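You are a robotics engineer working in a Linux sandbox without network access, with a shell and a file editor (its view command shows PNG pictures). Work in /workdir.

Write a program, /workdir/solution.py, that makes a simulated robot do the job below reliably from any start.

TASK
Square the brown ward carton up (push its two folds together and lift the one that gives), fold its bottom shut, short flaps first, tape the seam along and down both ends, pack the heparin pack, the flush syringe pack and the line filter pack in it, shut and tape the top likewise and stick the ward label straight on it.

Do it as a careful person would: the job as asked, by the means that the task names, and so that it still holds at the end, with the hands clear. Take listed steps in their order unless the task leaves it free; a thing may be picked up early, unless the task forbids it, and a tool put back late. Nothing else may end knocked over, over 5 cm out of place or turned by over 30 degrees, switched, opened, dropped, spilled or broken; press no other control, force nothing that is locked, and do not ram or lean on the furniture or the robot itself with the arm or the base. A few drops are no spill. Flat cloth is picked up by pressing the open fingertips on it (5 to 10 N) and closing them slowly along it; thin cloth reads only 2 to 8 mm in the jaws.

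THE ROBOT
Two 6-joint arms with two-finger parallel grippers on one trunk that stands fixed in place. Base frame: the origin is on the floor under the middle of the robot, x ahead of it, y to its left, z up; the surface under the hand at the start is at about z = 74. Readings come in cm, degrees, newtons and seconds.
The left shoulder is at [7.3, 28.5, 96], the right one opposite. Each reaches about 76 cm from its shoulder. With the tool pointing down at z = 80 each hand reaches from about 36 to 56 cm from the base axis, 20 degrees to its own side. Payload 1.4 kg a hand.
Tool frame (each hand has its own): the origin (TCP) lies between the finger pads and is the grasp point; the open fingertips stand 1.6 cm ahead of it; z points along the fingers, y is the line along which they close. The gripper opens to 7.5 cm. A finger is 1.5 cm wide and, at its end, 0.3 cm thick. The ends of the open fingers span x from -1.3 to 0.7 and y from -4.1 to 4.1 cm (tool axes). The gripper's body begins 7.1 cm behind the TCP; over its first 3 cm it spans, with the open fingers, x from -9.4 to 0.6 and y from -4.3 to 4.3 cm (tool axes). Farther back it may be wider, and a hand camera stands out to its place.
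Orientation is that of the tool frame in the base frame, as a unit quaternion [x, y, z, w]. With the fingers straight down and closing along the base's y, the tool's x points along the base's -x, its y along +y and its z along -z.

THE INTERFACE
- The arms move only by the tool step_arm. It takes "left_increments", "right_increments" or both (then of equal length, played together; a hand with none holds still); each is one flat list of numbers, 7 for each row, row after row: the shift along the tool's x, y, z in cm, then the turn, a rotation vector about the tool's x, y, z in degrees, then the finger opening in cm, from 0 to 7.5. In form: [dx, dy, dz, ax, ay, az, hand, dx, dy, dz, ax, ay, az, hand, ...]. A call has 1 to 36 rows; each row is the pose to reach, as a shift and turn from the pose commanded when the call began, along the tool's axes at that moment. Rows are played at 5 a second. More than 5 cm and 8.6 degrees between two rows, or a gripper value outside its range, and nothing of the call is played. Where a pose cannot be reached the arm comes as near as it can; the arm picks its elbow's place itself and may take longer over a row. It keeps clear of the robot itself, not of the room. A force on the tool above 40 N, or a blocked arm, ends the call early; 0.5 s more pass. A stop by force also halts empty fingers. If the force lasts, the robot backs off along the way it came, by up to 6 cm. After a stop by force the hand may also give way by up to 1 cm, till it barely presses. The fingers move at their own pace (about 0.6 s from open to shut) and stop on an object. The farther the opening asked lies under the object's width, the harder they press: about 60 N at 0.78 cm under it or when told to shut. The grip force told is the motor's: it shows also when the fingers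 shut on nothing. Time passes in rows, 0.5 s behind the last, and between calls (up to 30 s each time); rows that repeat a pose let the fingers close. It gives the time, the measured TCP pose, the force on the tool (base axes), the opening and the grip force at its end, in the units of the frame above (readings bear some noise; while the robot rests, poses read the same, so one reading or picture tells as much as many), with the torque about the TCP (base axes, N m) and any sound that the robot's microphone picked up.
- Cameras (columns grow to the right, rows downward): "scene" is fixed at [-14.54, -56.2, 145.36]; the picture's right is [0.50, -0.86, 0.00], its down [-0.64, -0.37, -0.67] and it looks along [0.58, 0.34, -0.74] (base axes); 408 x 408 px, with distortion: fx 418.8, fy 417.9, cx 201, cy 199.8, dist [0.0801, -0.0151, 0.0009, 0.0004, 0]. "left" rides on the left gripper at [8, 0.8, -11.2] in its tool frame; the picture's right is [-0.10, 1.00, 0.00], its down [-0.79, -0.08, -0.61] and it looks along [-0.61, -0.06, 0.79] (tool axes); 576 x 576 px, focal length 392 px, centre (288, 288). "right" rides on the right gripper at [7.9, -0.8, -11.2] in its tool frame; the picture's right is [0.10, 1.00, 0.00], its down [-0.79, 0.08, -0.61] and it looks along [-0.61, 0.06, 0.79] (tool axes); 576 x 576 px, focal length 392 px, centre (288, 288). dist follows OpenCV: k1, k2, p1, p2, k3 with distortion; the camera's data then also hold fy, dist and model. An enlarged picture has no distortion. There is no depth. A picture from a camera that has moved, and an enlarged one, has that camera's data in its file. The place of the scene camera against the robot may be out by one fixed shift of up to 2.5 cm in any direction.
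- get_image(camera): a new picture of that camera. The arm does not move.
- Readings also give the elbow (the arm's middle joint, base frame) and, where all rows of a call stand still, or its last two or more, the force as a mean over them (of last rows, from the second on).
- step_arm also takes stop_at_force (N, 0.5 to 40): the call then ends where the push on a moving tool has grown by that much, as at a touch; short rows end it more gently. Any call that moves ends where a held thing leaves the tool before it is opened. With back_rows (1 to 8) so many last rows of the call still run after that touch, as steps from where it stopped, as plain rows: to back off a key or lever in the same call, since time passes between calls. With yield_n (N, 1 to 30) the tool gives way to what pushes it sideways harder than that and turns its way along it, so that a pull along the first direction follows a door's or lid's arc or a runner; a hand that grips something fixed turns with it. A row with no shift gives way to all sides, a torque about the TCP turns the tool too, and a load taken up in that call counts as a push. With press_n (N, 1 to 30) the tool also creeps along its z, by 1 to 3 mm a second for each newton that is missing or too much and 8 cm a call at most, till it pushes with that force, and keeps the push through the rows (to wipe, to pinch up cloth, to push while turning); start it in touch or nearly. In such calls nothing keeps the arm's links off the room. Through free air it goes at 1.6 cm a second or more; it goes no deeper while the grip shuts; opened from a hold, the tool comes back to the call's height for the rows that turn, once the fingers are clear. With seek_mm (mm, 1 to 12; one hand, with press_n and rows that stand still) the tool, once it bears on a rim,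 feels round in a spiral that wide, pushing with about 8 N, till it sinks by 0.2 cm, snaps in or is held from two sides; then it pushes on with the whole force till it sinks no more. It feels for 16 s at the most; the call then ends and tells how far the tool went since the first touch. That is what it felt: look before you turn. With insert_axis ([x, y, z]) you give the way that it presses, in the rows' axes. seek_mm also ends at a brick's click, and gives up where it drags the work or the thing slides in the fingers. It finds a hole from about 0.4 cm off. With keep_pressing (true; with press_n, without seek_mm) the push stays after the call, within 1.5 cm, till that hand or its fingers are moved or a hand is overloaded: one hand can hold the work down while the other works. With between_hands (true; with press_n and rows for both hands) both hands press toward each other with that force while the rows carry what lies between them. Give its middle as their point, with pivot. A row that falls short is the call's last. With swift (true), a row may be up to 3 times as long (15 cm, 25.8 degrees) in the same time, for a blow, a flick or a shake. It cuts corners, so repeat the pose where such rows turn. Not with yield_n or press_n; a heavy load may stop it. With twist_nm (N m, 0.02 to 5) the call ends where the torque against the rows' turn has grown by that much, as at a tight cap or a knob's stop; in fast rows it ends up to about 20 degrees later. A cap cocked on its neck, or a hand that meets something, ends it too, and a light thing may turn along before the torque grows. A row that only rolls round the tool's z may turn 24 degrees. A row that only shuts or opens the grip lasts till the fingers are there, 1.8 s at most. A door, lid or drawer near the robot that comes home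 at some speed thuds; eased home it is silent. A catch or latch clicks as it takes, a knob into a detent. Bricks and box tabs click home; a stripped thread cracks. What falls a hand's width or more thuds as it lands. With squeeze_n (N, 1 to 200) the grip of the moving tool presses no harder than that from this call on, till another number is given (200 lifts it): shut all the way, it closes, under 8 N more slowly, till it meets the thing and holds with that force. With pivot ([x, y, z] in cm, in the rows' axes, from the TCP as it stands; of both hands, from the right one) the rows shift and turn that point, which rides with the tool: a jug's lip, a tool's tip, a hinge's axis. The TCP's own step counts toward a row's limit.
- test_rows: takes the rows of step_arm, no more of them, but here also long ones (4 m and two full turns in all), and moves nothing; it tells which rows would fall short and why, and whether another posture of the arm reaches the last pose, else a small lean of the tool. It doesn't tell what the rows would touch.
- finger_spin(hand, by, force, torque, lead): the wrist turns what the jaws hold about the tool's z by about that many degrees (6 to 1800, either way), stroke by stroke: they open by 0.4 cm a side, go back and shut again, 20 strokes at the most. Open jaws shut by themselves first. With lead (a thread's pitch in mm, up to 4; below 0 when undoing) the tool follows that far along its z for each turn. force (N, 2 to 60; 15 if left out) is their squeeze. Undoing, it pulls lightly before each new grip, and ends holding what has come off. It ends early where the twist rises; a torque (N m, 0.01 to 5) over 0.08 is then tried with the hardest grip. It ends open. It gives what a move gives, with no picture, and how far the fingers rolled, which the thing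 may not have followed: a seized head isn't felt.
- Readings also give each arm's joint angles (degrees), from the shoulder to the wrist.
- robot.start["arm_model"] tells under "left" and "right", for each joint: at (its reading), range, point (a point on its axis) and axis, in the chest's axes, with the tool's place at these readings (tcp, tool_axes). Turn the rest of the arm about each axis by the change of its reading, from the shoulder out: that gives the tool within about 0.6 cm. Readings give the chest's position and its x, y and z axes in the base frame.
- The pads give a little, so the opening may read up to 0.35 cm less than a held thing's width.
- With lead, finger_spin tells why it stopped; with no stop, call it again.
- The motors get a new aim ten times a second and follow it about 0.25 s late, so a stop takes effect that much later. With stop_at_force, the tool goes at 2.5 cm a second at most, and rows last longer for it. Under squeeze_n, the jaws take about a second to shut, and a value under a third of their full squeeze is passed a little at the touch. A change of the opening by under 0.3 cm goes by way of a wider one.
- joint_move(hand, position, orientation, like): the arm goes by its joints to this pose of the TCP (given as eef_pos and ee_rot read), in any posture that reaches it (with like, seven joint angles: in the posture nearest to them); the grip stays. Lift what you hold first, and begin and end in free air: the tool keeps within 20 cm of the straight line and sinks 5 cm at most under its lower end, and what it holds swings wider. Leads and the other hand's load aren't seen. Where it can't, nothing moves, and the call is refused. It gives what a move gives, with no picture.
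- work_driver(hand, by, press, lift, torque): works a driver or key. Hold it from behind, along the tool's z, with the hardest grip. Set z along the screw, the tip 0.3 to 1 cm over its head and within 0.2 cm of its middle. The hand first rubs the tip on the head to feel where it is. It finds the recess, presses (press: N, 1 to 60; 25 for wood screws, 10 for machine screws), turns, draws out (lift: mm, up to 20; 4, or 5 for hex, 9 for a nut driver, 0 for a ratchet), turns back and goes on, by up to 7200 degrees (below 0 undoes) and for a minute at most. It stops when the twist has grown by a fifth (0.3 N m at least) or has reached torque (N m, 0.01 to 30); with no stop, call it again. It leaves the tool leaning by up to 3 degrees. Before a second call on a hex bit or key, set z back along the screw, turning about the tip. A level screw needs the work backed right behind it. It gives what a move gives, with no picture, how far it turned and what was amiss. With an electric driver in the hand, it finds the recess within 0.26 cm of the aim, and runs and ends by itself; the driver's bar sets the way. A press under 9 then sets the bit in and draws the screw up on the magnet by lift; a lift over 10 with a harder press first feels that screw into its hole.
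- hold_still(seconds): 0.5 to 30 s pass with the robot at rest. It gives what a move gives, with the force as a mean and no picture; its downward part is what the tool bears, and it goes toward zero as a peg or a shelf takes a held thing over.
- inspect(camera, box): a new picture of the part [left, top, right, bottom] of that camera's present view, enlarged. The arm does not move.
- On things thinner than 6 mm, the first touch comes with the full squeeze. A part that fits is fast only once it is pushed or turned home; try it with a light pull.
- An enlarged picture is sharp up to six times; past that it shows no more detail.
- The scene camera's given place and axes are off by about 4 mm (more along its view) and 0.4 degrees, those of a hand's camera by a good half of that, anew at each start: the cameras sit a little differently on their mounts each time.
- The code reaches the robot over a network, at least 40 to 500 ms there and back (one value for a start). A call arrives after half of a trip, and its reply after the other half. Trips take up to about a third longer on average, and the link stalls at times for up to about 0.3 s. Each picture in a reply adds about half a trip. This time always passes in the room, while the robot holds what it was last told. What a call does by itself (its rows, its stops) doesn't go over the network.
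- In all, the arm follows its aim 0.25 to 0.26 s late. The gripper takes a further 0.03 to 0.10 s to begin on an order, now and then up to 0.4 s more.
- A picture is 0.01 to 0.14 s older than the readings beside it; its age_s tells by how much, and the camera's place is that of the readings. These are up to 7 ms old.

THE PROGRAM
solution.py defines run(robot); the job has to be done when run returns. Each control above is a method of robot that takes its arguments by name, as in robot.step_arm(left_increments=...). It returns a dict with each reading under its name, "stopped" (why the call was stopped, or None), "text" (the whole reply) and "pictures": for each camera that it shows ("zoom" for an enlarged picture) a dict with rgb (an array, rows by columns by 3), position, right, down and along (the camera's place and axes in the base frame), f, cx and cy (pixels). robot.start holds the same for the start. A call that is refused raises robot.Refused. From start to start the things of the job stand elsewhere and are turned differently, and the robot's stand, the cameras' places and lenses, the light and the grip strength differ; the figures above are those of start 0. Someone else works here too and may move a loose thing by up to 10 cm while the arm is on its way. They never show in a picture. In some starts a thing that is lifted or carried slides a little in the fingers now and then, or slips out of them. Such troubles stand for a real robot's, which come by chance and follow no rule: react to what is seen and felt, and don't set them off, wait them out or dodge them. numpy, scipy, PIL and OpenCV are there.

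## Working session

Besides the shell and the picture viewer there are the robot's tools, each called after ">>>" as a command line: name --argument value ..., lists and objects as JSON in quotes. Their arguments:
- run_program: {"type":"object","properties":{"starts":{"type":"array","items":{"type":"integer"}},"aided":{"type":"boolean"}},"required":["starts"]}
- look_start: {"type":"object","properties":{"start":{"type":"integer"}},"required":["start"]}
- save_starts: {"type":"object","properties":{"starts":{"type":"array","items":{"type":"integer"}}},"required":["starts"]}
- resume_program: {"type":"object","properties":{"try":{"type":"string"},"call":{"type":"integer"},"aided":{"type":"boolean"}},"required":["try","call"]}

Start 0 reads:
t: 0.0
left_eef_pos: [27.26, -1.17, 95.61]
left_ee_rot: [0.003, 1.0, -0.003, -0.001]
left_ft_force: [0.3, 0.3, 0.2]
left_ft_torque: [0.0, 0.0, -0.01]
left_gripper_width: 7.5
left_finger_force: 0.1
left_joint angles: [50.4, 29.7, 0.0, 72.5, 77.6, 89.7, 50.1]
left_elbow: [15.6, 18.52, 118.86]
right_eef_pos: [31.18, -31.21, 100.94]
right_ee_rot: [-0.002, 1.0, 0.003, 0.001]
right_ft_force: [0.7, 0.1, 0.7]
right_ft_torque: [-0.02, 0.0, 0.0]
right_gripper_width: 7.47
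right_finger_force: 0.0
right_joint angles: [-2.5, 5.4, 0.0, 92.2, 82.3, 89.7, -2.7]
right_elbow: [10.48, -29.99, 122.38]
chest position: [0.02, 0.01, 95.99]
chest axes: [[1.0, -0.0002, 0.0], [0.0002, 1.0, 0.0], [0.0, 0.0, 1.0]]
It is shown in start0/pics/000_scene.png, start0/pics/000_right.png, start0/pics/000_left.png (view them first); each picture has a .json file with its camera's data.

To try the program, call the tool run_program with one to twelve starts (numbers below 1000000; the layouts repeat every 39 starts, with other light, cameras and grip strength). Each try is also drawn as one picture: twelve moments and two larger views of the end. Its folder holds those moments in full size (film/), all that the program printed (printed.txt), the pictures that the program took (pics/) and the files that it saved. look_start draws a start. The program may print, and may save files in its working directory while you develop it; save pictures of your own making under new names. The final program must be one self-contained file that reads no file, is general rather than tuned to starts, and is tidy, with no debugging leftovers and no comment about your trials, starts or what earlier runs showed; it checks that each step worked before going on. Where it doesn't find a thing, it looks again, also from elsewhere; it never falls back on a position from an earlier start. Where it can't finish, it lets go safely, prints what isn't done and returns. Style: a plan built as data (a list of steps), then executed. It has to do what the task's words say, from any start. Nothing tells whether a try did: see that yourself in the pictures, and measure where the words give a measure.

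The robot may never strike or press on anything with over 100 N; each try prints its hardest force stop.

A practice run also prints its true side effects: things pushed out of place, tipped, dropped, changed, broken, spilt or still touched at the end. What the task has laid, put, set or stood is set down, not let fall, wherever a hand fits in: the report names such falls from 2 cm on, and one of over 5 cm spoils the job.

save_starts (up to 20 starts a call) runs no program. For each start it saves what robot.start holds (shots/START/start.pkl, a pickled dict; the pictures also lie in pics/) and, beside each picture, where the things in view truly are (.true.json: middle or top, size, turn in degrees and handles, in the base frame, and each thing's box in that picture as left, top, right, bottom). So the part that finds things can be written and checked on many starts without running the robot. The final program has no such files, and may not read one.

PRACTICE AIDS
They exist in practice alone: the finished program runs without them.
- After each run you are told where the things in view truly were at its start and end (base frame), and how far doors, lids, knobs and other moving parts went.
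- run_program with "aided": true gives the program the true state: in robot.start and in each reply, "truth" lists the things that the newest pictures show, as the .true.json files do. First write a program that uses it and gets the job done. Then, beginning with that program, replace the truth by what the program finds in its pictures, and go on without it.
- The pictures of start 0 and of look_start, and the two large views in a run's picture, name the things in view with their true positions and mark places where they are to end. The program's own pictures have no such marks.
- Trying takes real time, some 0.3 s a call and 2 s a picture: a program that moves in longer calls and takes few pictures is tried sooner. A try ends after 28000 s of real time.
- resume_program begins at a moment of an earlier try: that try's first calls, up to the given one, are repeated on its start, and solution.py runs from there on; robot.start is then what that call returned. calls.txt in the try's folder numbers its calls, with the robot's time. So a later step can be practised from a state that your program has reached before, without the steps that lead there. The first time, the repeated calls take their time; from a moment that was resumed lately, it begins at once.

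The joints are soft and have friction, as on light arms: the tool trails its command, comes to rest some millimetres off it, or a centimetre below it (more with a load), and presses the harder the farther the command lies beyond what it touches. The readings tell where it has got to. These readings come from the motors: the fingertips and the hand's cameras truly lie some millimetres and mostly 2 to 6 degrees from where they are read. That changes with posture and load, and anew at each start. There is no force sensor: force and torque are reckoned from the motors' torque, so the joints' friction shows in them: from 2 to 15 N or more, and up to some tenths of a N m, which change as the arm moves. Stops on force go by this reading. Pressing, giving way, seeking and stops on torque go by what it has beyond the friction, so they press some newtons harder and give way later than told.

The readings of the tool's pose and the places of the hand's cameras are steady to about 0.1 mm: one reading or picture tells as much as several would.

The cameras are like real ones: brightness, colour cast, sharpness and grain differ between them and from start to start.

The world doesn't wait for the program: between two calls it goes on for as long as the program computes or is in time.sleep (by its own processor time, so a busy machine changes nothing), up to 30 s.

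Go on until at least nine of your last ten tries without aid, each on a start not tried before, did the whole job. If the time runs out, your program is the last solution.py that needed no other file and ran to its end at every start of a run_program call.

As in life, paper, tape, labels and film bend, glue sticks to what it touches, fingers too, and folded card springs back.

```bash
cd /workdir; ls -laR . | head -50; nproc; free -g; python3 -c "import cv2, scipy, numpy; print(cv2.__version__, scipy.__version__, numpy.__version__)"
```

```text
.:
total 16
drwxr-xr-x  4 agent agent 4096 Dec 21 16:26 .
drwxr-xr-x 22 root  root  4096 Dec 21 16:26 ..
drwxr-xr-x  2 agent agent 4096 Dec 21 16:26 pics
drwxr-xr-x  3 agent agent 4096 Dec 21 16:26 start0

./pics:
total 8
drwxr-xr-x 2 agent agent 4096 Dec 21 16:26 .
drwxr-xr-x 4 agent agent 4096 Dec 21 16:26 ..

./start0:
total 12
drwxr-xr-x 3 agent agent 4096 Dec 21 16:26 .
drwxr-xr-x 4 agent agent 4096 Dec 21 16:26 ..
drwxr-xr-x 2 agent agent 4096 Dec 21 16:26 pics

./start0/pics:
total 1084
drwxr-xr-x 2 agent agent   4096 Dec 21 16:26 .
drwxr-xr-x 3 agent agent   4096 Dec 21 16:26 ..
-rw-r--r-- 1 agent agent    197 Jan  1  1970 000_left.json
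-rw-r--r-- 1 agent agent 429690 Jan  1  1970 000_left.png
-rw-r--r-- 1 agent agent    195 Jan  1  1970 000_right.json
-rw-r--r-- 1 agent agent 425530 Jan  1  1970 000_right.png
-rw-r--r-- 1 agent agent    274 Jan  1  1970 000_scene.json
-rw-r--r-- 1 agent agent 232252 Jan  1  1970 000_scene.png
2
               total        used        free      shared  buff/cache   available
Mem:               3           0           3           0           0           3
Swap:              0           0           0
4.12.0 1.16.1 2.3.5
```

View /workdir/start0/pics/000_scene.png

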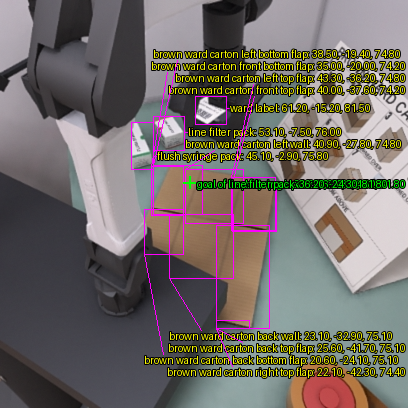

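View /workdir/start0/pics/000_right.png

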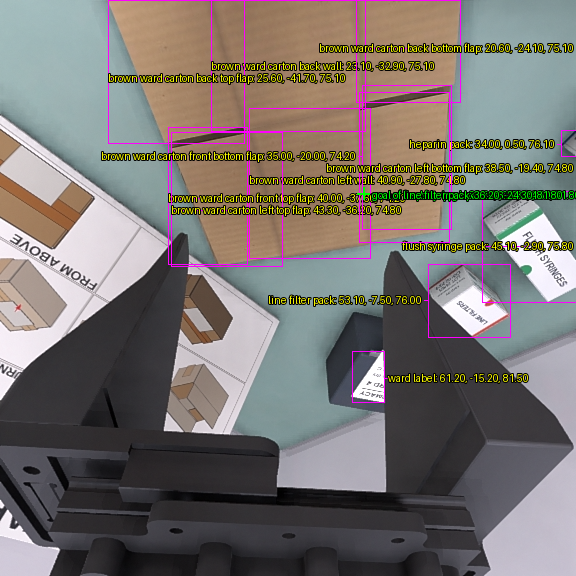

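View /workdir/start0/pics/000_left.png

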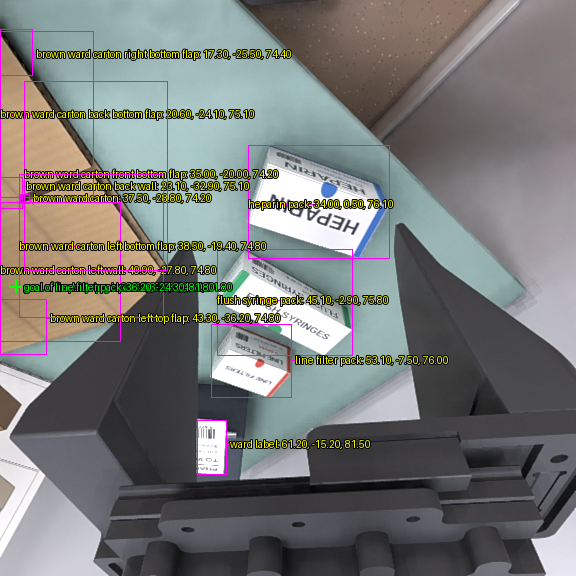

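>>> save_starts --starts '[0,1,2,3,4,5,6,7,8,9,10,11,12,13,14,15,16,17,18,19]'

```text
shots/0: start.pkl, pics/000_scene.true.json, pics/000_right.true.json, pics/000_left.true.json
shots/1: start.pkl, pics/000_scene.true.json, pics/000_right.true.json, pics/000_left.true.json
shots/2: start.pkl, pics/000_scene.true.json, pics/000_right.true.json, pics/000_left.true.json
shots/3: start.pkl, pics/000_scene.true.json, pics/000_right.true.json, pics/000_left.true.json
shots/4: start.pkl, pics/000_scene.true.json, pics/000_right.true.json, pics/000_left.true.json
shots/5: start.pkl, pics/000_scene.true.json, pics/000_right.true.json, pics/000_left.true.json
shots/6: start.pkl, pics/000_scene.true.json, pics/000_right.true.json, pics/000_left.true.json
shots/7: start.pkl, pics/000_scene.true.json, pics/000_right.true.json, pics/000_left.true.json
shots/8: start.pkl, pics/000_scene.true.json, pics/000_right.true.json, pics/000_left.true.json
shots/9: start.pkl, pics/000_scene.true.json, pics/000_right.true.json, pics/000_left.true.json
shots/10: start.pkl, pics/000_scene.true.json, pics/000_right.true.json, pics/000_left.true.json
shots/11: start.pkl, pics/000_scene.true.json, pics/000_right.true.json, pics/000_left.true.json
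shots/12: start.pkl, pics/000_scene.true.json, pics/000_right.true.json, pics/000_left.true.json
shots/13: start.pkl, pics/000_scene.true.json, pics/000_right.true.json, pics/000_left.true.json
shots/14: start.pkl, pics/000_scene.true.json, pics/000_right.true.json, pics/000_left.true.json
shots/15: start.pkl, pics/000_scene.true.json, pics/000_right.true.json, pics/000_left.true.json
shots/16: start.pkl, pics/000_scene.true.json, pics/000_right.true.json, pics/000_left.true.json
shots/17: start.pkl, pics/000_scene.true.json, pics/000_right.true.json, pics/000_left.true.json
shots/18: start.pkl, pics/000_scene.true.json, pics/000_right.true.json, pics/000_left.true.json
shots/19: start.pkl, pics/000_scene.true.json, pics/000_right.true.json, pics/000_left.true.json
```

```bash
cd /workdir; cat start0/pics/*.json; echo; ls -R shots | head -40
```

```text
{"position": [19.22, -0.24, 106.74], "right": [0.1027, 0.9947, -0.006], "down": [0.7877, -0.0776, 0.6111], "along": [0.6075, -0.0675, -0.7914], "f": 391.8, "cx": 288.0, "cy": 288.0, "age_s": 0.093}{"position": [23.23, -32.15, 112.12], "right": [-0.101, 0.9949, 0.0061], "down": [0.7861, 0.076, 0.6135], "along": [0.6098, 0.0667, -0.7897], "f": 391.8, "cx": 288.0, "cy": 288.0, "age_s": 0.088}{"position": [-14.54, -56.2, 145.36], "right": [0.5022, -0.8647, 0.0], "down": [-0.6425, -0.3732, -0.6693], "along": [0.5787, 0.3361, -0.743], "f": 418.8, "cx": 201.0, "cy": 199.8, "fy": 417.9, "dist": [0.0801, -0.0151, 0.0009, 0.0004, 0], "model": "radial", "age_s": 0.065}
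shots:
0
1
10
11
12
13
14
15
16
17
18
19
2
3
4
5
6
7
8
9

shots/0:
pics
start.pkl

shots/0/pics:
000_left.json
000_left.png
000_left.true.json
000_right.json
000_right.png
000_right.true.json
000_scene.json
000_scene.png
000_scene.true.json

shots/1:
pics
start.pkl
```

>>> save_starts --starts '[20,21,22,23,24,25,26,27,28,29,30,31,32,33,34,35,36,37,38]'

```text
shots/20: start.pkl, pics/000_scene.true.json, pics/000_right.true.json, pics/000_left.true.json
shots/21: start.pkl, pics/000_scene.true.json, pics/000_right.true.json, pics/000_left.true.json
shots/22: start.pkl, pics/000_scene.true.json, pics/000_right.true.json, pics/000_left.true.json
shots/23: start.pkl, pics/000_scene.true.json, pics/000_right.true.json, pics/000_left.true.json
shots/24: start.pkl, pics/000_scene.true.json, pics/000_right.true.json, pics/000_left.true.json
shots/25: start.pkl, pics/000_scene.true.json, pics/000_right.true.json, pics/000_left.true.json
shots/26: start.pkl, pics/000_scene.true.json, pics/000_right.true.json, pics/000_left.true.json
shots/27: start.pkl, pics/000_scene.true.json, pics/000_right.true.json, pics/000_left.true.json
shots/28: start.pkl, pics/000_scene.true.json, pics/000_right.true.json, pics/000_left.true.json
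shots/29: start.pkl, pics/000_scene.true.json, pics/000_right.true.json, pics/000_left.true.json
shots/30: start.pkl, pics/000_scene.true.json, pics/000_right.true.json, pics/000_left.true.json
shots/31: start.pkl, pics/000_scene.true.json, pics/000_right.true.json, pics/000_left.true.json
shots/32: start.pkl, pics/000_scene.true.json, pics/000_right.true.json, pics/000_left.true.json
shots/33: start.pkl, pics/000_scene.true.json, pics/000_right.true.json, pics/000_left.true.json
shots/34: start.pkl, pics/000_scene.true.json, pics/000_right.true.json, pics/000_left.true.json
shots/35: start.pkl, pics/000_scene.true.json, pics/000_right.true.json, pics/000_left.true.json
shots/36: start.pkl, pics/000_scene.true.json, pics/000_right.true.json, pics/000_left.true.json
shots/37: start.pkl, pics/000_scene.true.json, pics/000_right.true.json, pics/000_left.true.json
shots/38: start.pkl, pics/000_scene.true.json, pics/000_right.true.json, pics/000_left.true.json
```

```bash
cd /workdir; python3 -c "
import pickle, json
s=pickle.load(open('shots/0/start.pkl','rb'))
for k,v in s.items():
    if k=='pictures':
        for c,p in v.items(): print(c,{a:(b if a!='rgb' else b.shape) for a,b in p.items()})
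    else: print(k,v)
"; for c in scene left right; do echo $c; python3 -c "
import json
d=json.load(open('shots/0/pics/000_$c.true.json'))
print(type(d))
for x in (d if isinstance(d,list) else d.items()): print(x)
"; done
```

```text
stopped None
text t: 0.0
left_eef_pos: [27.26, -1.17, 95.61]
left_ee_rot: [0.003, 1.0, -0.003, -0.001]
left_ft_force: [0.3, 0.3, 0.2]
left_ft_torque: [0.0, 0.0, -0.01]
left_gripper_width: 7.5
left_finger_force: 0.1
left_joint angles: [50.4, 29.7, 0.0, 72.5, 77.6, 89.7, 50.1]
left_elbow: [15.6, 18.52, 118.86]
right_eef_pos: [31.18, -31.21, 100.94]
right_ee_rot: [-0.002, 1.0, 0.003, 0.001]
right_ft_force: [0.7, 0.1, 0.7]
right_ft_torque: [-0.02, 0.0, 0.0]
right_gripper_width: 7.47
right_finger_force: 0.0
right_joint angles: [-2.5, 5.4, 0.0, 92.2, 82.3, 89.7, -2.7]
right_elbow: [10.48, -29.99, 122.38]
chest position: [0.02, 0.01, 95.99]
chest axes: [[1.0, -0.0002, 0.0], [0.0002, 1.0, 0.0], [0.0, 0.0, 1.0]]
t 0.0
left_eef_pos [27.26, -1.17, 95.61]
left_ee_rot [0.003, 1.0, -0.003, -0.001]
left_ft_force [0.3, 0.3, 0.2]
left_ft_torque [0.0, 0.0, -0.01]
left_gripper_width 7.5
left_finger_force 0.1
left_joint angles [50.4, 29.7, 0.0, 72.5, 77.6, 89.7, 50.1]
left_elbow [15.6, 18.52, 118.86]
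right_eef_pos [31.18, -31.21, 100.94]
right_ee_rot [-0.002, 1.0, 0.003, 0.001]
right_ft_force [0.7, 0.1, 0.7]
right_ft_torque [-0.02, 0.0, 0.0]
right_gripper_width 7.47
right_finger_force 0.0
right_joint angles [-2.5, 5.4, 0.0, 92.2, 82.3, 89.7, -2.7]
right_elbow [10.48, -29.99, 122.38]
chest position [0.02, 0.01, 95.99]
chest axes [[1.0, -0.0002, 0.0], [0.0002, 1.0, 0.0], [0.0, 0.0, 1.0]]
scene {'position': array([-14.54, -56.2 , 145.36]), 'right': array([ 0.5022, -0.8647,  0.    ]), 'down': array([-0.6425, -0.3732, -0.6693]), 'along': array([ 0.5787,  0.3361, -0.743 ]), 'f': 418.8, 'cx': 201.0, 'cy': 199.8, 'fy': 417.9, 'dist': array([ 0.0801, -0.0151,  0.0009,  0.0004,  0.    ]), 'model': 'radial', 'age_s': 0.065, 'rgb': (408, 408, 3)}
right {'position': array([ 23.23, -32.15, 112.12]), 'right': array([-0.101 ,  0.9949,  0.0061]), 'down': array([0.7861, 0.076 , 0.6135]), 'along': array([ 0.6098,  0.0667, -0.7897]), 'f': 391.8, 'cx': 288.0, 'cy': 288.0, 'age_s': 0.088, 'rgb': (576, 576, 3)}
left {'position': array([ 19.22,  -0.24, 106.74]), 'right': array([ 0.1027,  0.9947, -0.006 ]), 'down': array([ 0.7877, -0.0776,  0.6111]), 'along': array([ 0.6075, -0.0675, -0.7914]), 'f': 391.8, 'cx': 288.0, 'cy': 288.0, 'age_s': 0.093, 'rgb': (576, 576, 3)}
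arm_model {'left': {'at': [50.43, 29.67, 0.0, 72.5, 77.61, 89.69, 50.14], 'range': [[-148.0, 173.0], [-88.0, 118.0], [0.0, 0.0], [2.0, 175.0], [-88.0, 88.0], [2.0, 178.0], [-118.0, 118.0]], 'point': [[6.0, 30.0, -4.09], [7.27, 28.46, 0.0], [7.27, 28.46, 0.0], [15.6, 18.38, 22.94], [31.66, -1.06, 23.64], [34.19, -4.12, 16.25], [31.67, -1.1, 12.71]], 'axis': [[0.0, 0.0, -1.0], [0.7709, 0.637, 0.0], [0.0, 0.0, 0.0], [0.7709, 0.637, 0.0], [0.7709, 0.637, 0.0], [0.637, -0.7709, 0.0038], [0.0017, 0.0064, 1.0]], 'slides': [False, False, False, False, False, False, False], 'tcp': [27.25, -1.16, -0.38], 'tool_axes': [[-1.0, 0.0051, 0.0017], [0.005, 1.0, -0.0064], [-0.0017, -0.0064, -1.0]]}, 'right': {'at': [-2.52, 5.45, 0.0, 92.18, 82.33, 89.68, -2.73], 'range': [[-148.0, 173.0], [-88.0, 118.0], [0.0, 0.0], [2.0, 175.0], [-88.0, 88.0], [2.0, 178.0], [-118.0, 118.0]], 'point': [[6.0, -30.0, -4.09], [8.0, -30.09, 0.0], [8.0, -30.09, 0.0], [10.5, -30.2, 26.28], [35.56, -31.3, 28.97], [39.51, -31.48, 21.58], [35.57, -31.28, 18.04]], 'axis': [[0.0, 0.0, 1.0], [0.044, 0.999, 0.0], [0.0, 0.0, 0.0], [0.044, 0.999, 0.0], [0.044, 0.999, 0.0], [-0.999, 0.044, -0.0007], [0.0009, 0.0056, -1.0]], 'slides': [False, False, False, False, False, False, False], 'tcp': [31.18, -31.22, 4.94], 'tool_axes': [[-1.0, -0.0037, -0.001], [-0.0037, 1.0, 0.0056], [0.0009, 0.0056, -1.0]]}}
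scene
<class 'dict'>
('time_s', 0.0)
('things', [{'name': 'brown ward carton', 'centre': [37.5, -28.8, 74.2], 'size': [22.0, 10.6, 0.4], 'yaw': -164.0, 'tilt': 0, 'foot_top_z': [74.0, 74.3]}, {'name': 'heparin pack', 'centre': [34.0, 0.5, 76.1], 'size': [10.0, 5.2, 4.2], 'yaw': -114.0, 'tilt': 0, 'foot_top_z': [74.0, 78.2]}, {'name': 'brown ward carton inside', 'top': [36.2, -24.3, 81.8], 'size': [20.8, 13.8], 'yaw': -164.0}, {'name': 'flush syringe pack', 'centre': [45.1, -2.9, 75.8], 'size': [13.0, 4.6, 3.6], 'yaw': 50.0, 'tilt': 0, 'foot_top_z': [74.0, 77.6], 'box': [131, 122, 153, 169]}, {'name': 'line filter pack', 'centre': [53.1, -7.5, 76.0], 'size': [7.5, 5.0, 4.0], 'yaw': -124.0, 'tilt': 0, 'foot_top_z': [74.0, 78.0], 'box': [153, 116, 184, 150]}, {'name': 'ward label', 'centre': [61.2, -15.2, 81.5], 'size': [7.6, 11.4, 0.0], 'yaw': -102.0, 'tilt': 0, 'foot_top_z': [81.4, 81.6], 'box': [195, 96, 226, 124]}, {'name': 'brown ward carton back wall', 'centre': [23.1, -32.9, 75.1], 'moves': 'turns', 'axis': [-0.27, 0.96, 0.0], 'pivot': [12.5, -35.9, 74.9], 'now': 178.0, 'shut_open': [90.0, 0.0], 'box': [169, 214, 233, 278]}, {'name': 'brown ward carton left wall', 'centre': [40.9, -27.8, 74.8], 'moves': 'turns', 'axis': [-0.27, 0.96, 0.0], 'pivot': [33.7, -29.9, 74.9], 'now': 2.0, 'shut_open': [90.0, 0.0], 'box': [185, 169, 243, 223]}, {'name': 'brown ward carton back top flap', 'centre': [25.6, -41.7, 75.1], 'handles': [[26.4, -44.6, 75.1]], 'moves': 'turns', 'axis': [0.96, 0.27, 0.0], 'pivot': [24.5, -38.0, 75.1], 'now': 0.0, 'shut_open': [90.0, 0.0], 'box': [216, 225, 269, 328]}, {'name': 'brown ward carton back bottom flap', 'centre': [20.6, -24.1, 75.1], 'handles': [[16.3, -22.2, 75.1]], 'moves': 'turns', 'axis': [-0.96, -0.27, 0.0], 'pivot': [21.6, -27.8, 75.1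], 'now': 0.0, 'shut_open': [90.0, 0.0], 'box': [144, 209, 183, 254]}, {'name': 'brown ward carton front top flap', 'centre': [40.0, -37.6, 74.2], 'handles': [[40.8, -40.4, 74.2]], 'moves': 'turns', 'axis': [-0.96, -0.27, 0.0], 'pivot': [39.0, -33.9, 74.2], 'now': 0.0, 'shut_open': [90.0, 0.0], 'box': [232, 184, 276, 231]}, {'name': 'brown ward carton left top flap', 'centre': [43.3, -36.2, 74.8], 'handles': [[44.1, -39.1, 74.8]], 'moves': 'turns', 'axis': [0.96, 0.27, -0.03], 'pivot': [42.2, -32.6, 74.8], 'now': 0.0, 'shut_open': [90.0, 0.0], 'box': [231, 177, 275, 230]}, {'name': 'brown ward carton front bottom flap', 'centre': [35.0, -20.0, 74.2], 'handles': [[37.6, -16.2, 74.2]], 'moves': 'turns', 'axis': [0.96, 0.27, 0.0], 'pivot': [36.0, -23.7, 74.2], 'now': 0.0, 'shut_open': [90.0, 0.0], 'box': [151, 166, 183, 215]}, {'name': 'brown ward carton left bottom flap', 'centre': [38.5, -19.4, 74.8], 'handles': [[35.3, -17.2, 74.9]], 'moves': 'turns', 'axis': [-0.96, -0.27, 0.03], 'pivot': [39.5, -23.1, 74.8], 'now': 0.0, 'shut_open': [90.0, 0.0], 'box': [153, 165, 202, 214]}, {'name': 'brown ward carton right top flap', 'centre': [22.1, -42.3, 74.4], 'handles': [[22.9, -45.1, 74.4]], 'moves': 'turns', 'axis': [-0.96, -0.27, 0.03], 'pivot': [21.1, -38.6, 74.4], 'now': -0.0, 'shut_open': [90.0, 0.0], 'box': [216, 320, 249, 328]}, {'name': 'brown ward carton right bottom flap', 'centre': [17.3, -25.5, 74.4], 'handles': [[18.8, -22.0, 74.4]], 'moves': 'turns', 'axis': [0.96, 0.27, -0.03], 'pivot': [18.4, -29.1, 74.4], 'now': -0.0, 'shut_open': [90.0, 0.0]}])
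left
<class 'dict'>
('time_s', 0.0)
('things', [{'name': 'brown ward carton', 'centre': [37.5, -28.8, 74.2], 'size': [22.0, 10.6, 0.4], 'yaw': -164.0, 'tilt': 0, 'foot_top_z': [74.0, 74.3], 'box': [20, 194, 29, 203]}, {'name': 'heparin pack', 'centre': [34.0, 0.5, 76.1], 'size': [10.0, 5.2, 4.2], 'yaw': -114.0, 'tilt': 0, 'foot_top_z': [74.0, 78.2], 'box': [248, 145, 389, 258]}, {'name': 'brown ward carton inside', 'top': [36.2, -24.3, 81.8], 'size': [20.8, 13.8], 'yaw': -164.0}, {'name': 'flush syringe pack', 'centre': [45.1, -2.9, 75.8], 'size': [13.0, 4.6, 3.6], 'yaw': 50.0, 'tilt': 0, 'foot_top_z': [74.0, 77.6], 'box': [217, 249, 352, 355]}, {'name': 'line filter pack', 'centre': [53.1, -7.5, 76.0], 'size': [7.5, 5.0, 4.0], 'yaw': -124.0, 'tilt': 0, 'foot_top_z': [74.0, 78.0], 'box': [211, 324, 291, 397]}, {'name': 'ward label', 'centre': [61.2, -15.2, 81.5], 'size': [7.6, 11.4, 0.0], 'yaw': -102.0, 'tilt': 0, 'foot_top_z': [81.4, 81.6], 'box': [197, 420, 226, 474]}, {'name': 'brown ward carton back wall', 'centre': [23.1, -32.9, 75.1], 'moves': 'turns', 'axis': [-0.27, 0.96, 0.0], 'pivot': [12.5, -35.9, 74.9], 'now': 178.0, 'shut_open': [90.0, 0.0], 'box': [0, 177, 22, 208]}, {'name': 'brown ward carton left wall', 'centre': [40.9, -27.8, 74.8], 'moves': 'turns', 'axis': [-0.27, 0.96, 0.0], 'pivot': [33.7, -29.9, 74.9], 'now': 2.0, 'shut_open': [90.0, 0.0], 'box': [0, 202, 120, 341]}, {'name': 'brown ward carton back top flap', 'centre': [25.6, -41.7, 75.1], 'handles': [[26.4, -44.6, 75.1]], 'moves': 'turns', 'axis': [0.96, 0.27, 0.0], 'pivot': [24.5, -38.0, 75.1], 'now': 0.0, 'shut_open': [90.0, 0.0]}, {'name': 'brown ward carton back bottom flap', 'centre': [20.6, -24.1, 75.1], 'handles': [[16.3, -22.2, 75.1]], 'moves': 'turns', 'axis': [-0.96, -0.27, 0.0], 'pivot':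 [21.6, -27.8, 75.1], 'now': 0.0, 'shut_open': [90.0, 0.0], 'box': [0, 31, 93, 197]}, {'name': 'brown ward carton front top flap', 'centre': [40.0, -37.6, 74.2], 'handles': [[40.8, -40.4, 74.2]], 'moves': 'turns', 'axis': [-0.96, -0.27, 0.0], 'pivot': [39.0, -33.9, 74.2], 'now': 0.0, 'shut_open': [90.0, 0.0]}, {'name': 'brown ward carton left top flap', 'centre': [43.3, -36.2, 74.8], 'handles': [[44.1, -39.1, 74.8]], 'moves': 'turns', 'axis': [0.96, 0.27, -0.03], 'pivot': [42.2, -32.6, 74.8], 'now': 0.0, 'shut_open': [90.0, 0.0], 'box': [0, 299, 46, 354]}, {'name': 'brown ward carton front bottom flap', 'centre': [35.0, -20.0, 74.2], 'handles': [[37.6, -16.2, 74.2]], 'moves': 'turns', 'axis': [0.96, 0.27, 0.0], 'pivot': [36.0, -23.7, 74.2], 'now': 0.0, 'shut_open': [90.0, 0.0], 'box': [24, 81, 167, 270]}, {'name': 'brown ward carton left bottom flap', 'centre': [38.5, -19.4, 74.8], 'handles': [[35.3, -17.2, 74.9]], 'moves': 'turns', 'axis': [-0.96, -0.27, 0.03], 'pivot': [39.5, -23.1, 74.8], 'now': 0.0, 'shut_open': [90.0, 0.0], 'box': [19, 174, 163, 317]}, {'name': 'brown ward carton right top flap', 'centre': [22.1, -42.3, 74.4], 'handles': [[22.9, -45.1, 74.4]], 'moves': 'turns', 'axis': [-0.96, -0.27, 0.03], 'pivot': [21.1, -38.6, 74.4], 'now': -0.0, 'shut_open': [90.0, 0.0]}, {'name': 'brown ward carton right bottom flap', 'centre': [17.3, -25.5, 74.4], 'handles': [[18.8, -22.0, 74.4]], 'moves': 'turns', 'axis': [0.96, 0.27, -0.03], 'pivot': [18.4, -29.1, 74.4], 'now': -0.0, 'shut_open': [90.0, 0.0], 'box': [0, 29, 32, 75]}])
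right
<class 'dict'>
('time_s', 0.0)
('things', [{'name': 'brown ward carton', 'centre': [37.5, -28.8, 74.2], 'size': [22.0, 10.6, 0.4], 'yaw': -164.0, 'tilt': 0, 'foot_top_z': [74.0, 74.3]}, {'name': 'heparin pack', 'centre': [34.0, 0.5, 76.1], 'size': [10.0, 5.2, 4.2], 'yaw': -114.0, 'tilt': 0, 'foot_top_z': [74.0, 78.2], 'box': [561, 130, 576, 156]}, {'name': 'brown ward carton inside', 'top': [36.2, -24.3, 81.8], 'size': [20.8, 13.8], 'yaw': -164.0}, {'name': 'flush syringe pack', 'centre': [45.1, -2.9, 75.8], 'size': [13.0, 4.6, 3.6], 'yaw': 50.0, 'tilt': 0, 'foot_top_z': [74.0, 77.6], 'box': [482, 191, 576, 302]}, {'name': 'line filter pack', 'centre': [53.1, -7.5, 76.0], 'size': [7.5, 5.0, 4.0], 'yaw': -124.0, 'tilt': 0, 'foot_top_z': [74.0, 78.0], 'box': [428, 264, 510, 337]}, {'name': 'ward label', 'centre': [61.2, -15.2, 81.5], 'size': [7.6, 11.4, 0.0], 'yaw': -102.0, 'tilt': 0, 'foot_top_z': [81.4, 81.6], 'box': [352, 351, 384, 402]}, {'name': 'brown ward carton back wall', 'centre': [23.1, -32.9, 75.1], 'moves': 'turns', 'axis': [-0.27, 0.96, 0.0], 'pivot': [12.5, -35.9, 74.9], 'now': 178.0, 'shut_open': [90.0, 0.0], 'box': [211, 0, 365, 131]}, {'name': 'brown ward carton left wall', 'centre': [40.9, -27.8, 74.8], 'moves': 'turns', 'axis': [-0.27, 0.96, 0.0], 'pivot': [33.7, -29.9, 74.9], 'now': 2.0, 'shut_open': [90.0, 0.0], 'box': [249, 108, 370, 258]}, {'name': 'brown ward carton back top flap', 'centre': [25.6, -41.7, 75.1], 'handles': [[26.4, -44.6, 75.1]], 'moves': 'turns', 'axis': [0.96, 0.27, 0.0], 'pivot': [24.5, -38.0, 75.1], 'now': 0.0, 'shut_open': [90.0, 0.0], 'box': [108, 0, 244, 143]}, {'name': 'brown ward carton back bottom flap', 'centre': [20.6, -24.1, 75.1], 'handles': [[16.3, -22.2, 75.1]], 'moves': 'turns', 'axis': [-0.96, -0.27, 0.0], 'pivot':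 [21.6, -27.8, 75.1], 'now': 0.0, 'shut_open': [90.0, 0.0], 'box': [356, 0, 460, 102]}, {'name': 'brown ward carton front top flap', 'centre': [40.0, -37.6, 74.2], 'handles': [[40.8, -40.4, 74.2]], 'moves': 'turns', 'axis': [-0.96, -0.27, 0.0], 'pivot': [39.0, -33.9, 74.2], 'now': 0.0, 'shut_open': [90.0, 0.0], 'box': [168, 127, 247, 264]}, {'name': 'brown ward carton left top flap', 'centre': [43.3, -36.2, 74.8], 'handles': [[44.1, -39.1, 74.8]], 'moves': 'turns', 'axis': [0.96, 0.27, -0.03], 'pivot': [42.2, -32.6, 74.8], 'now': 0.0, 'shut_open': [90.0, 0.0], 'box': [171, 132, 282, 266]}, {'name': 'brown ward carton front bottom flap', 'centre': [35.0, -20.0, 74.2], 'handles': [[37.6, -16.2, 74.2]], 'moves': 'turns', 'axis': [0.96, 0.27, 0.0], 'pivot': [36.0, -23.7, 74.2], 'now': 0.0, 'shut_open': [90.0, 0.0], 'box': [362, 85, 451, 229]}, {'name': 'brown ward carton left bottom flap', 'centre': [38.5, -19.4, 74.8], 'handles': [[35.3, -17.2, 74.9]], 'moves': 'turns', 'axis': [-0.96, -0.27, 0.03], 'pivot': [39.5, -23.1, 74.8], 'now': 0.0, 'shut_open': [90.0, 0.0], 'box': [359, 92, 449, 242]}, {'name': 'brown ward carton right top flap', 'centre': [22.1, -42.3, 74.4], 'handles': [[22.9, -45.1, 74.4]], 'moves': 'turns', 'axis': [-0.96, -0.27, 0.03], 'pivot': [21.1, -38.6, 74.4], 'now': -0.0, 'shut_open': [90.0, 0.0]}, {'name': 'brown ward carton right bottom flap', 'centre': [17.3, -25.5, 74.4], 'handles': [[18.8, -22.0, 74.4]], 'moves': 'turns', 'axis': [0.96, 0.27, -0.03], 'pivot': [18.4, -29.1, 74.4], 'now': -0.0, 'shut_open': [90.0, 0.0]}])
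```

```bash
cd /workdir; mkdir -p tmp; cat > tmp/mont.py <<'E'
import sys
from PIL import Image, ImageDraw
def mont(files, out, cols=4, size=None, labels=None):
    ims=[Image.open(f).convert('RGB') for f in files]
    if size: ims=[i.resize((size,int(size*i.height/i.width)),Image.LANCZOS) for i in ims]
    w=max(i.width for i in ims);h=max(i.height for i in ims)
    rows=(len(ims)+cols-1)//cols
    M=Image.new('RGB',(w*cols,h*rows))
    for k,i in enumerate(ims):
        d=ImageDraw.Draw(i); d.text((3,3),labels[k] if labels else '/'.join(files[k].split('/')[-3:]),fill=(255,255,0))
        M.paste(i,((k%cols)*w,(k//cols)*h))
    M.save(out)
if __name__=='__main__':
    mont(sys.argv[4:],sys.argv[1],int(sys.argv[2]),int(sys.argv[3]))
E
python3 tmp/mont.py tmp/m.png 4 408 $(for i in 0 1 2 3 4 5 6 7 8 9 10 11; do echo shots/$i/pics/000_scene.png; done)
python3 tmp/mont.py tmp/m2.png 4 408 $(for i in 0 1 2 3 4 5 ; do echo shots/$i/pics/000_left.png shots/$i/pics/000_right.png; done)
python3 - <<'E'
import json,pickle
names=set()
for i in range(39):
    s=pickle.load(open(f'shots/{i}/start.pkl','rb'))
    d={}
    for c in ('scene','left','right'):
        for t in json.load(open(f'shots/{i}/pics/000_{c}.true.json'))['things']:
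            d[t['name']]=t; names.add(t['name'])
    f=lambda n: (d[n]['centre'],d[n].get('yaw')) if n in d else None
    print(i, f('brown ward carton'), d.get('brown ward carton',{}).get('size'), 'hep',f('heparin pack'),'fl',f('flush syringe pack'),'lf',f('line filter pack'),'lab',f('ward label'), [ (n,t.get('centre'),t.get('yaw')) for n,t in d.items() if 'carton' not in n and 'pack' not in n and n!='ward label'])
print(names)
E
```

```text
0 ([37.5, -28.8, 74.2], -164.0) [22.0, 10.6, 0.4] hep ([34.0, 0.5, 76.1], -114.0) fl ([45.1, -2.9, 75.8], 50.0) lf ([53.1, -7.5, 76.0], -124.0) lab ([61.2, -15.2, 81.5], -102.0) []
1 ([43.0, -26.1, 74.2], -142.0) [22.0, 10.6, 0.4] hep ([46.0, -3.5, 76.1], 29.0) fl ([58.2, -8.7, 75.8], -10.0) lf ([66.9, -1.1, 76.0], 161.0) lab ([74.9, -19.0, 81.5], -150.0) []
2 None None hep ([48.9, 7.8, 76.1], 30.0) fl ([65.5, -4.2, 75.8], 54.0) lf ([64.4, -23.5, 76.0], -12.0) lab ([70.1, -10.7, 81.5], -135.0) [('red tape gun', [9.5, -52.1, 76.9], -35.0)]
3 None None hep ([51.6, 4.5, 76.1], -145.0) fl ([52.7, -17.6, 75.8], 173.0) lf ([58.8, -29.7, 76.0], -33.0) lab ([71.8, -20.6, 81.5], -169.0) [('red tape gun', [17.4, -63.2, 76.9], -17.0)]
4 ([36.5, -16.7, 74.2], -132.0) [22.0, 10.6, 0.4] hep ([41.7, 6.1, 76.1], -56.0) fl ([57.6, 3.6, 75.8], 30.0) lf ([61.0, -12.5, 76.0], -48.0) lab ([69.7, -1.9, 81.5], -142.0) [('red tape gun', [13.4, -49.9, 76.9], -58.0)]
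5 ([40.4, -26.3, 74.2], -158.0) [22.0, 10.6, 0.4] hep ([51.6, 2.1, 76.1], -4.0) fl ([58.4, -9.7, 75.8], 42.0) lf ([64.0, -29.1, 76.0], 167.0) lab ([72.2, -12.1, 81.5], -127.0) [('red tape gun', [16.7, -63.1, 76.9], -47.0)]
6 ([39.7, -24.2, 74.2], -135.0) [22.0, 10.6, 0.4] hep ([43.3, -4.7, 76.1], 165.0) fl ([61.0, -7.2, 75.8], -34.0) lf ([66.0, -26.0, 76.0], 177.0) lab ([73.7, -14.3, 81.5], -135.0) []
7 ([30.2, -31.4, 74.2], -132.0) [22.0, 10.6, 0.4] hep ([60.5, -10.8, 76.1], -15.0) fl ([50.9, -22.1, 75.8], -130.0) lf ([44.8, -9.8, 76.0], -125.0) lab ([64.2, -26.0, 81.5], -162.0) [('red tape gun', [5.8, -60.4, 76.9], -23.0)]
8 ([32.7, -17.1, 74.2], -135.0) [22.0, 10.6, 0.4] hep ([41.2, 4.8, 76.1], -132.0) fl ([60.5, 5.6, 75.8], -21.0) lf ([54.0, -22.4, 76.0], -11.0) lab ([66.6, -7.2, 81.5], -135.0) [('red tape gun', [6.0, -48.6, 76.9], -35.0)]
9 ([44.1, -23.5, 74.2], -120.0) [22.0, 10.6, 0.4] hep ([56.6, -9.4, 76.1], -34.0) fl ([65.3, -1.5, 75.8], -77.0) lf ([53.8, -41.0, 76.0], 33.0) lab ([77.4, -15.9, 81.5], -116.0) []
10 ([45.4, -23.4, 74.2], -161.0) [22.0, 10.6, 0.4] hep ([44.8, 4.8, 76.1], 31.0) fl ([61.7, 2.6, 75.8], 46.0) lf ([63.2, -12.6, 76.0], 131.0) lab ([75.5, -5.4, 81.5], -148.0) []
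11 ([38.7, -19.7, 74.2], -132.0) [22.0, 10.6, 0.4] hep ([54.4, 8.2, 76.1], -111.0) fl ([56.8, -5.3, 75.8], 44.0) lf ([63.5, -13.2, 76.0], -103.0) lab ([77.2, -9.1, 81.5], -123.0) [('red tape gun', [12.4, -49.8, 76.9], -50.0)]
12 ([32.7, -17.1, 74.2], -135.0) [22.0, 10.6, 0.4] hep ([35.9, 3.2, 76.1], 53.0) fl ([57.4, 1.0, 75.8], 38.0) lf ([45.1, -5.7, 76.0], 177.0) lab ([66.6, -7.2, 81.5], -135.0) [('label feeder', [68.4, -9.1, 77.7], -135.0)]
13 ([32.4, -4.9, 74.2], -125.0) [22.0, 10.6, 0.4] hep ([49.1, 13.8, 76.1], -67.0) fl ([58.2, 2.9, 75.8], 62.0) lf ([53.8, -12.9, 76.0], 91.0) lab ([72.4, -0.4, 81.5], -145.0) [('red tape gun', [18.3, -40.9, 76.9], -43.0)]
14 ([43.3, -20.7, 74.2], -135.0) [22.0, 10.6, 0.4] hep ([51.4, 5.7, 76.1], 70.0) fl ([63.8, -4.7, 75.8], -140.0) lf ([71.0, -21.8, 76.0], 165.0) lab ([77.2, -10.8, 81.5], -135.0) []
15 ([40.8, -29.8, 74.2], -146.0) [22.0, 10.6, 0.4] hep ([49.3, -6.1, 76.1], 66.0) fl ([62.5, -9.2, 75.8], -127.0) lf ([62.2, -30.7, 76.0], -136.0) lab ([71.6, -17.9, 81.5], -151.0) []
16 ([45.7, -26.5, 74.2], -140.0) [22.0, 10.6, 0.4] hep ([55.1, -3.2, 76.1], 3.0) fl ([66.3, -6.4, 75.8], -138.0) lf ([63.8, -21.6, 76.0], 146.0) lab ([78.4, -8.9, 81.5], -148.0) []
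17 ([34.1, -1.3, 74.2], -68.0) [22.0, 10.6, 0.4] hep ([37.8, 22.0, 76.1], 161.0) fl ([27.5, 35.1, 75.8], -78.0) lf ([54.4, 13.0, 76.0], 29.0) lab ([54.5, 33.3, 81.5], -71.0) [('label feeder', [57.0, 34.1, 77.7], -71.0), ('red tape gun', [40.3, -38.9, 76.9], -11.0)]
18 None None hep ([64.8, -7.3, 76.1], -40.0) fl ([49.9, -2.9, 75.8], -133.0) lf ([57.3, -18.1, 76.0], 83.0) lab ([70.1, -17.8, 81.5], -135.0) [('red tape gun', [9.5, -59.2, 76.9], -35.0)]
19 ([39.7, -24.2, 74.2], -135.0) [22.0, 10.6, 0.4] hep ([55.3, -10.5, 76.1], -167.0) fl ([61.9, -1.4, 75.8], -34.0) lf ([65.9, -22.2, 76.0], 118.0) lab ([73.7, -14.3, 81.5], -135.0) [('red tape gun', [13.1, -55.7, 76.9], -35.0)]
20 None None hep ([45.1, -6.6, 76.1], -50.0) fl ([66.8, -2.5, 75.8], 136.0) lf ([54.2, -14.0, 76.0], -35.0) lab ([73.7, -14.3, 81.5], -135.0) [('red tape gun', [13.1, -55.7, 76.9], -35.0)]
21 ([34.0, -36.5, 74.2], -107.0) [22.0, 10.6, 0.4] hep ([58.1, -29.7, 76.1], 151.0) fl ([50.6, -1.2, 75.8], -149.0) lf ([41.9, -10.6, 76.0], -25.0) lab ([70.5, -21.8, 81.5], -125.0) []
22 ([51.3, -27.7, 74.2], -133.0) [22.0, 10.6, 0.4] hep ([60.4, -4.8, 76.1], -135.0) fl ([67.6, -9.9, 75.8], -116.0) lf ([73.7, -28.7, 76.0], 63.0) lab ([79.2, -13.8, 81.5], -128.0) [('red tape gun', [26.2, -54.9, 76.9], -41.0)]
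23 ([37.4, -15.3, 74.2], -108.0) [22.0, 10.6, 0.4] hep ([45.6, 5.2, 76.1], 19.0) fl ([57.5, -2.6, 75.8], -153.0) lf ([55.9, -24.8, 76.0], -49.0) lab ([71.2, -13.7, 81.5], -145.0) [('red tape gun', [7.0, -53.1, 76.9], -29.0)]
24 ([34.3, -22.3, 74.2], -142.0) [22.0, 10.6, 0.4] hep ([44.3, 4.0, 76.1], 35.0) fl ([54.1, -7.2, 75.8], 84.0) lf ([55.8, 9.6, 76.0], 172.0) lab ([72.1, -22.7, 81.5], -109.0) [('red tape gun', [10.3, -51.4, 76.9], -16.0)]
25 ([29.7, -30.7, 74.2], -122.0) [22.0, 10.6, 0.4] hep ([34.0, -4.2, 76.1], -126.0) fl ([50.7, -3.8, 75.8], 31.0) lf ([54.1, -23.6, 76.0], 146.0) lab ([59.8, -8.6, 81.5], -135.0) []
26 ([44.0, -22.0, 74.2], -142.0) [22.0, 10.6, 0.4] hep ([56.4, 9.6, 76.1], -4.0) fl ([66.0, 2.4, 75.8], 68.0) lf ([52.4, -2.7, 76.0], 129.0) lab ([77.3, -9.2, 81.5], -148.0) [('red tape gun', [16.4, -50.6, 76.9], -22.0)]
27 ([48.2, -28.9, 74.2], -142.0) [22.0, 10.6, 0.4] hep ([48.9, -6.4, 76.1], -54.0) fl ([58.8, -11.5, 75.8], -139.0) lf ([62.5, -18.8, 76.0], -136.0) lab ([77.5, -25.9, 81.5], -135.0) [('red tape gun', [22.2, -58.8, 76.9], -48.0)]
28 ([34.1, -24.3, 74.2], -148.0) [22.0, 10.6, 0.4] hep ([61.1, 2.1, 76.1], 62.0) fl ([55.1, -16.0, 75.8], 29.0) lf ([48.0, -1.9, 76.0], 132.0) lab ([73.0, -13.7, 81.5], -153.0) [('red tape gun', [11.0, -54.2, 76.9], -28.0)]
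29 None None hep ([37.8, -8.6, 76.1], 130.0) fl ([59.7, -6.7, 75.8], -74.0) lf ([60.1, -24.3, 76.0], 6.0) lab ([70.1, -17.8, 81.5], -135.0) [('red tape gun', [9.5, -59.2, 76.9], -35.0), ('label feeder', [72.0, -19.7, 77.7], -135.0)]
30 ([38.4, -13.8, 74.2], -118.0) [22.0, 10.6, 0.4] hep ([54.4, 7.4, 76.1], 43.0) fl ([58.3, -2.9, 75.8], -141.0) lf ([68.0, 5.7, 76.0], -51.0) lab ([67.5, -10.4, 81.5], -112.0) [('red tape gun', [10.0, -50.0, 76.9], -38.0)]
31 None None hep ([44.7, 1.0, 76.1], -137.0) fl ([54.1, -12.5, 75.8], -127.0) lf ([64.4, -30.3, 76.0], 153.0) lab ([70.1, -17.8, 81.5], -135.0) [('red tape gun', [9.5, -59.2, 76.9], -35.0)]
32 None None hep ([52.2, -16.8, 76.1], 144.0) fl ([62.9, -11.7, 75.8], 155.0) lf ([64.6, -34.6, 76.0], -3.0) lab ([73.7, -21.4, 81.5], -135.0) [('red tape gun', [13.1, -62.7, 76.9], -35.0)]
33 ([35.0, -20.7, 74.2], -154.0) [22.0, 10.6, 0.4] hep ([42.9, -0.4, 76.1], 66.0) fl ([59.4, -0.2, 75.8], -137.0) lf ([56.4, -17.4, 76.0], 149.0) lab ([70.0, -7.4, 81.5], -148.0) [('red tape gun', [16.6, -57.4, 76.9], -45.0)]
34 None None hep ([64.1, 7.2, 76.1], -20.0) fl ([47.1, 2.1, 75.8], 133.0) lf ([63.5, -7.9, 76.0], 84.0) lab ([71.5, -17.1, 81.5], -122.0) [('red tape gun', [22.7, -50.9, 76.9], -19.0), ('label feeder', [73.7, -18.4, 77.7], -122.0)]
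35 ([31.3, -21.6, 74.2], -128.0) [22.0, 10.6, 0.4] hep ([38.3, 1.8, 76.1], 74.0) fl ([52.3, -9.4, 75.8], 56.0) lf ([48.8, 9.5, 76.0], -11.0) lab ([64.9, -12.6, 81.5], -114.0) [('red tape gun', [2.6, -54.6, 76.9], -27.0)]
36 ([29.1, -27.7, 74.2], -135.0) [22.0, 10.6, 0.4] hep ([44.3, -17.5, 76.1], 110.0) fl ([54.1, -4.0, 75.8], 167.0) lf ([51.9, -32.1, 76.0], -69.0) lab ([63.1, -17.8, 81.5], -135.0) [('red tape gun', [2.5, -59.2, 76.9], -35.0)]
37 None None hep ([46.5, -10.3, 76.1], -142.0) fl ([57.6, -23.1, 75.8], -176.0) lf ([62.9, -9.7, 76.0], 30.0) lab ([68.3, -34.2, 81.5], -129.0) []
38 ([38.9, -39.1, 74.2], -135.0) [22.0, 10.6, 0.4] hep ([55.8, -6.9, 76.1], 157.0) fl ([32.8, -20.8, 75.8], 32.0) lf ([51.8, -19.4, 76.0], 25.0) lab ([69.6, -31.5, 81.5], -124.0) []
{'ward label', 'brown ward carton inside', 'line filter pack', 'brown ward carton', 'brown ward carton right bottom flap', 'brown ward carton left wall', 'brown ward carton left bottom flap', 'red tape gun', 'brown ward carton front bottom flap', 'brown ward carton right wall', 'brown ward carton right top flap', 'brown ward carton back top flap', 'label feeder', 'heparin pack', 'flush syringe pack', 'carton leaflet', 'brown ward carton left top flap', 'brown ward carton back bottom flap', 'brown ward carton back wall', 'brown ward carton front top flap'}
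```

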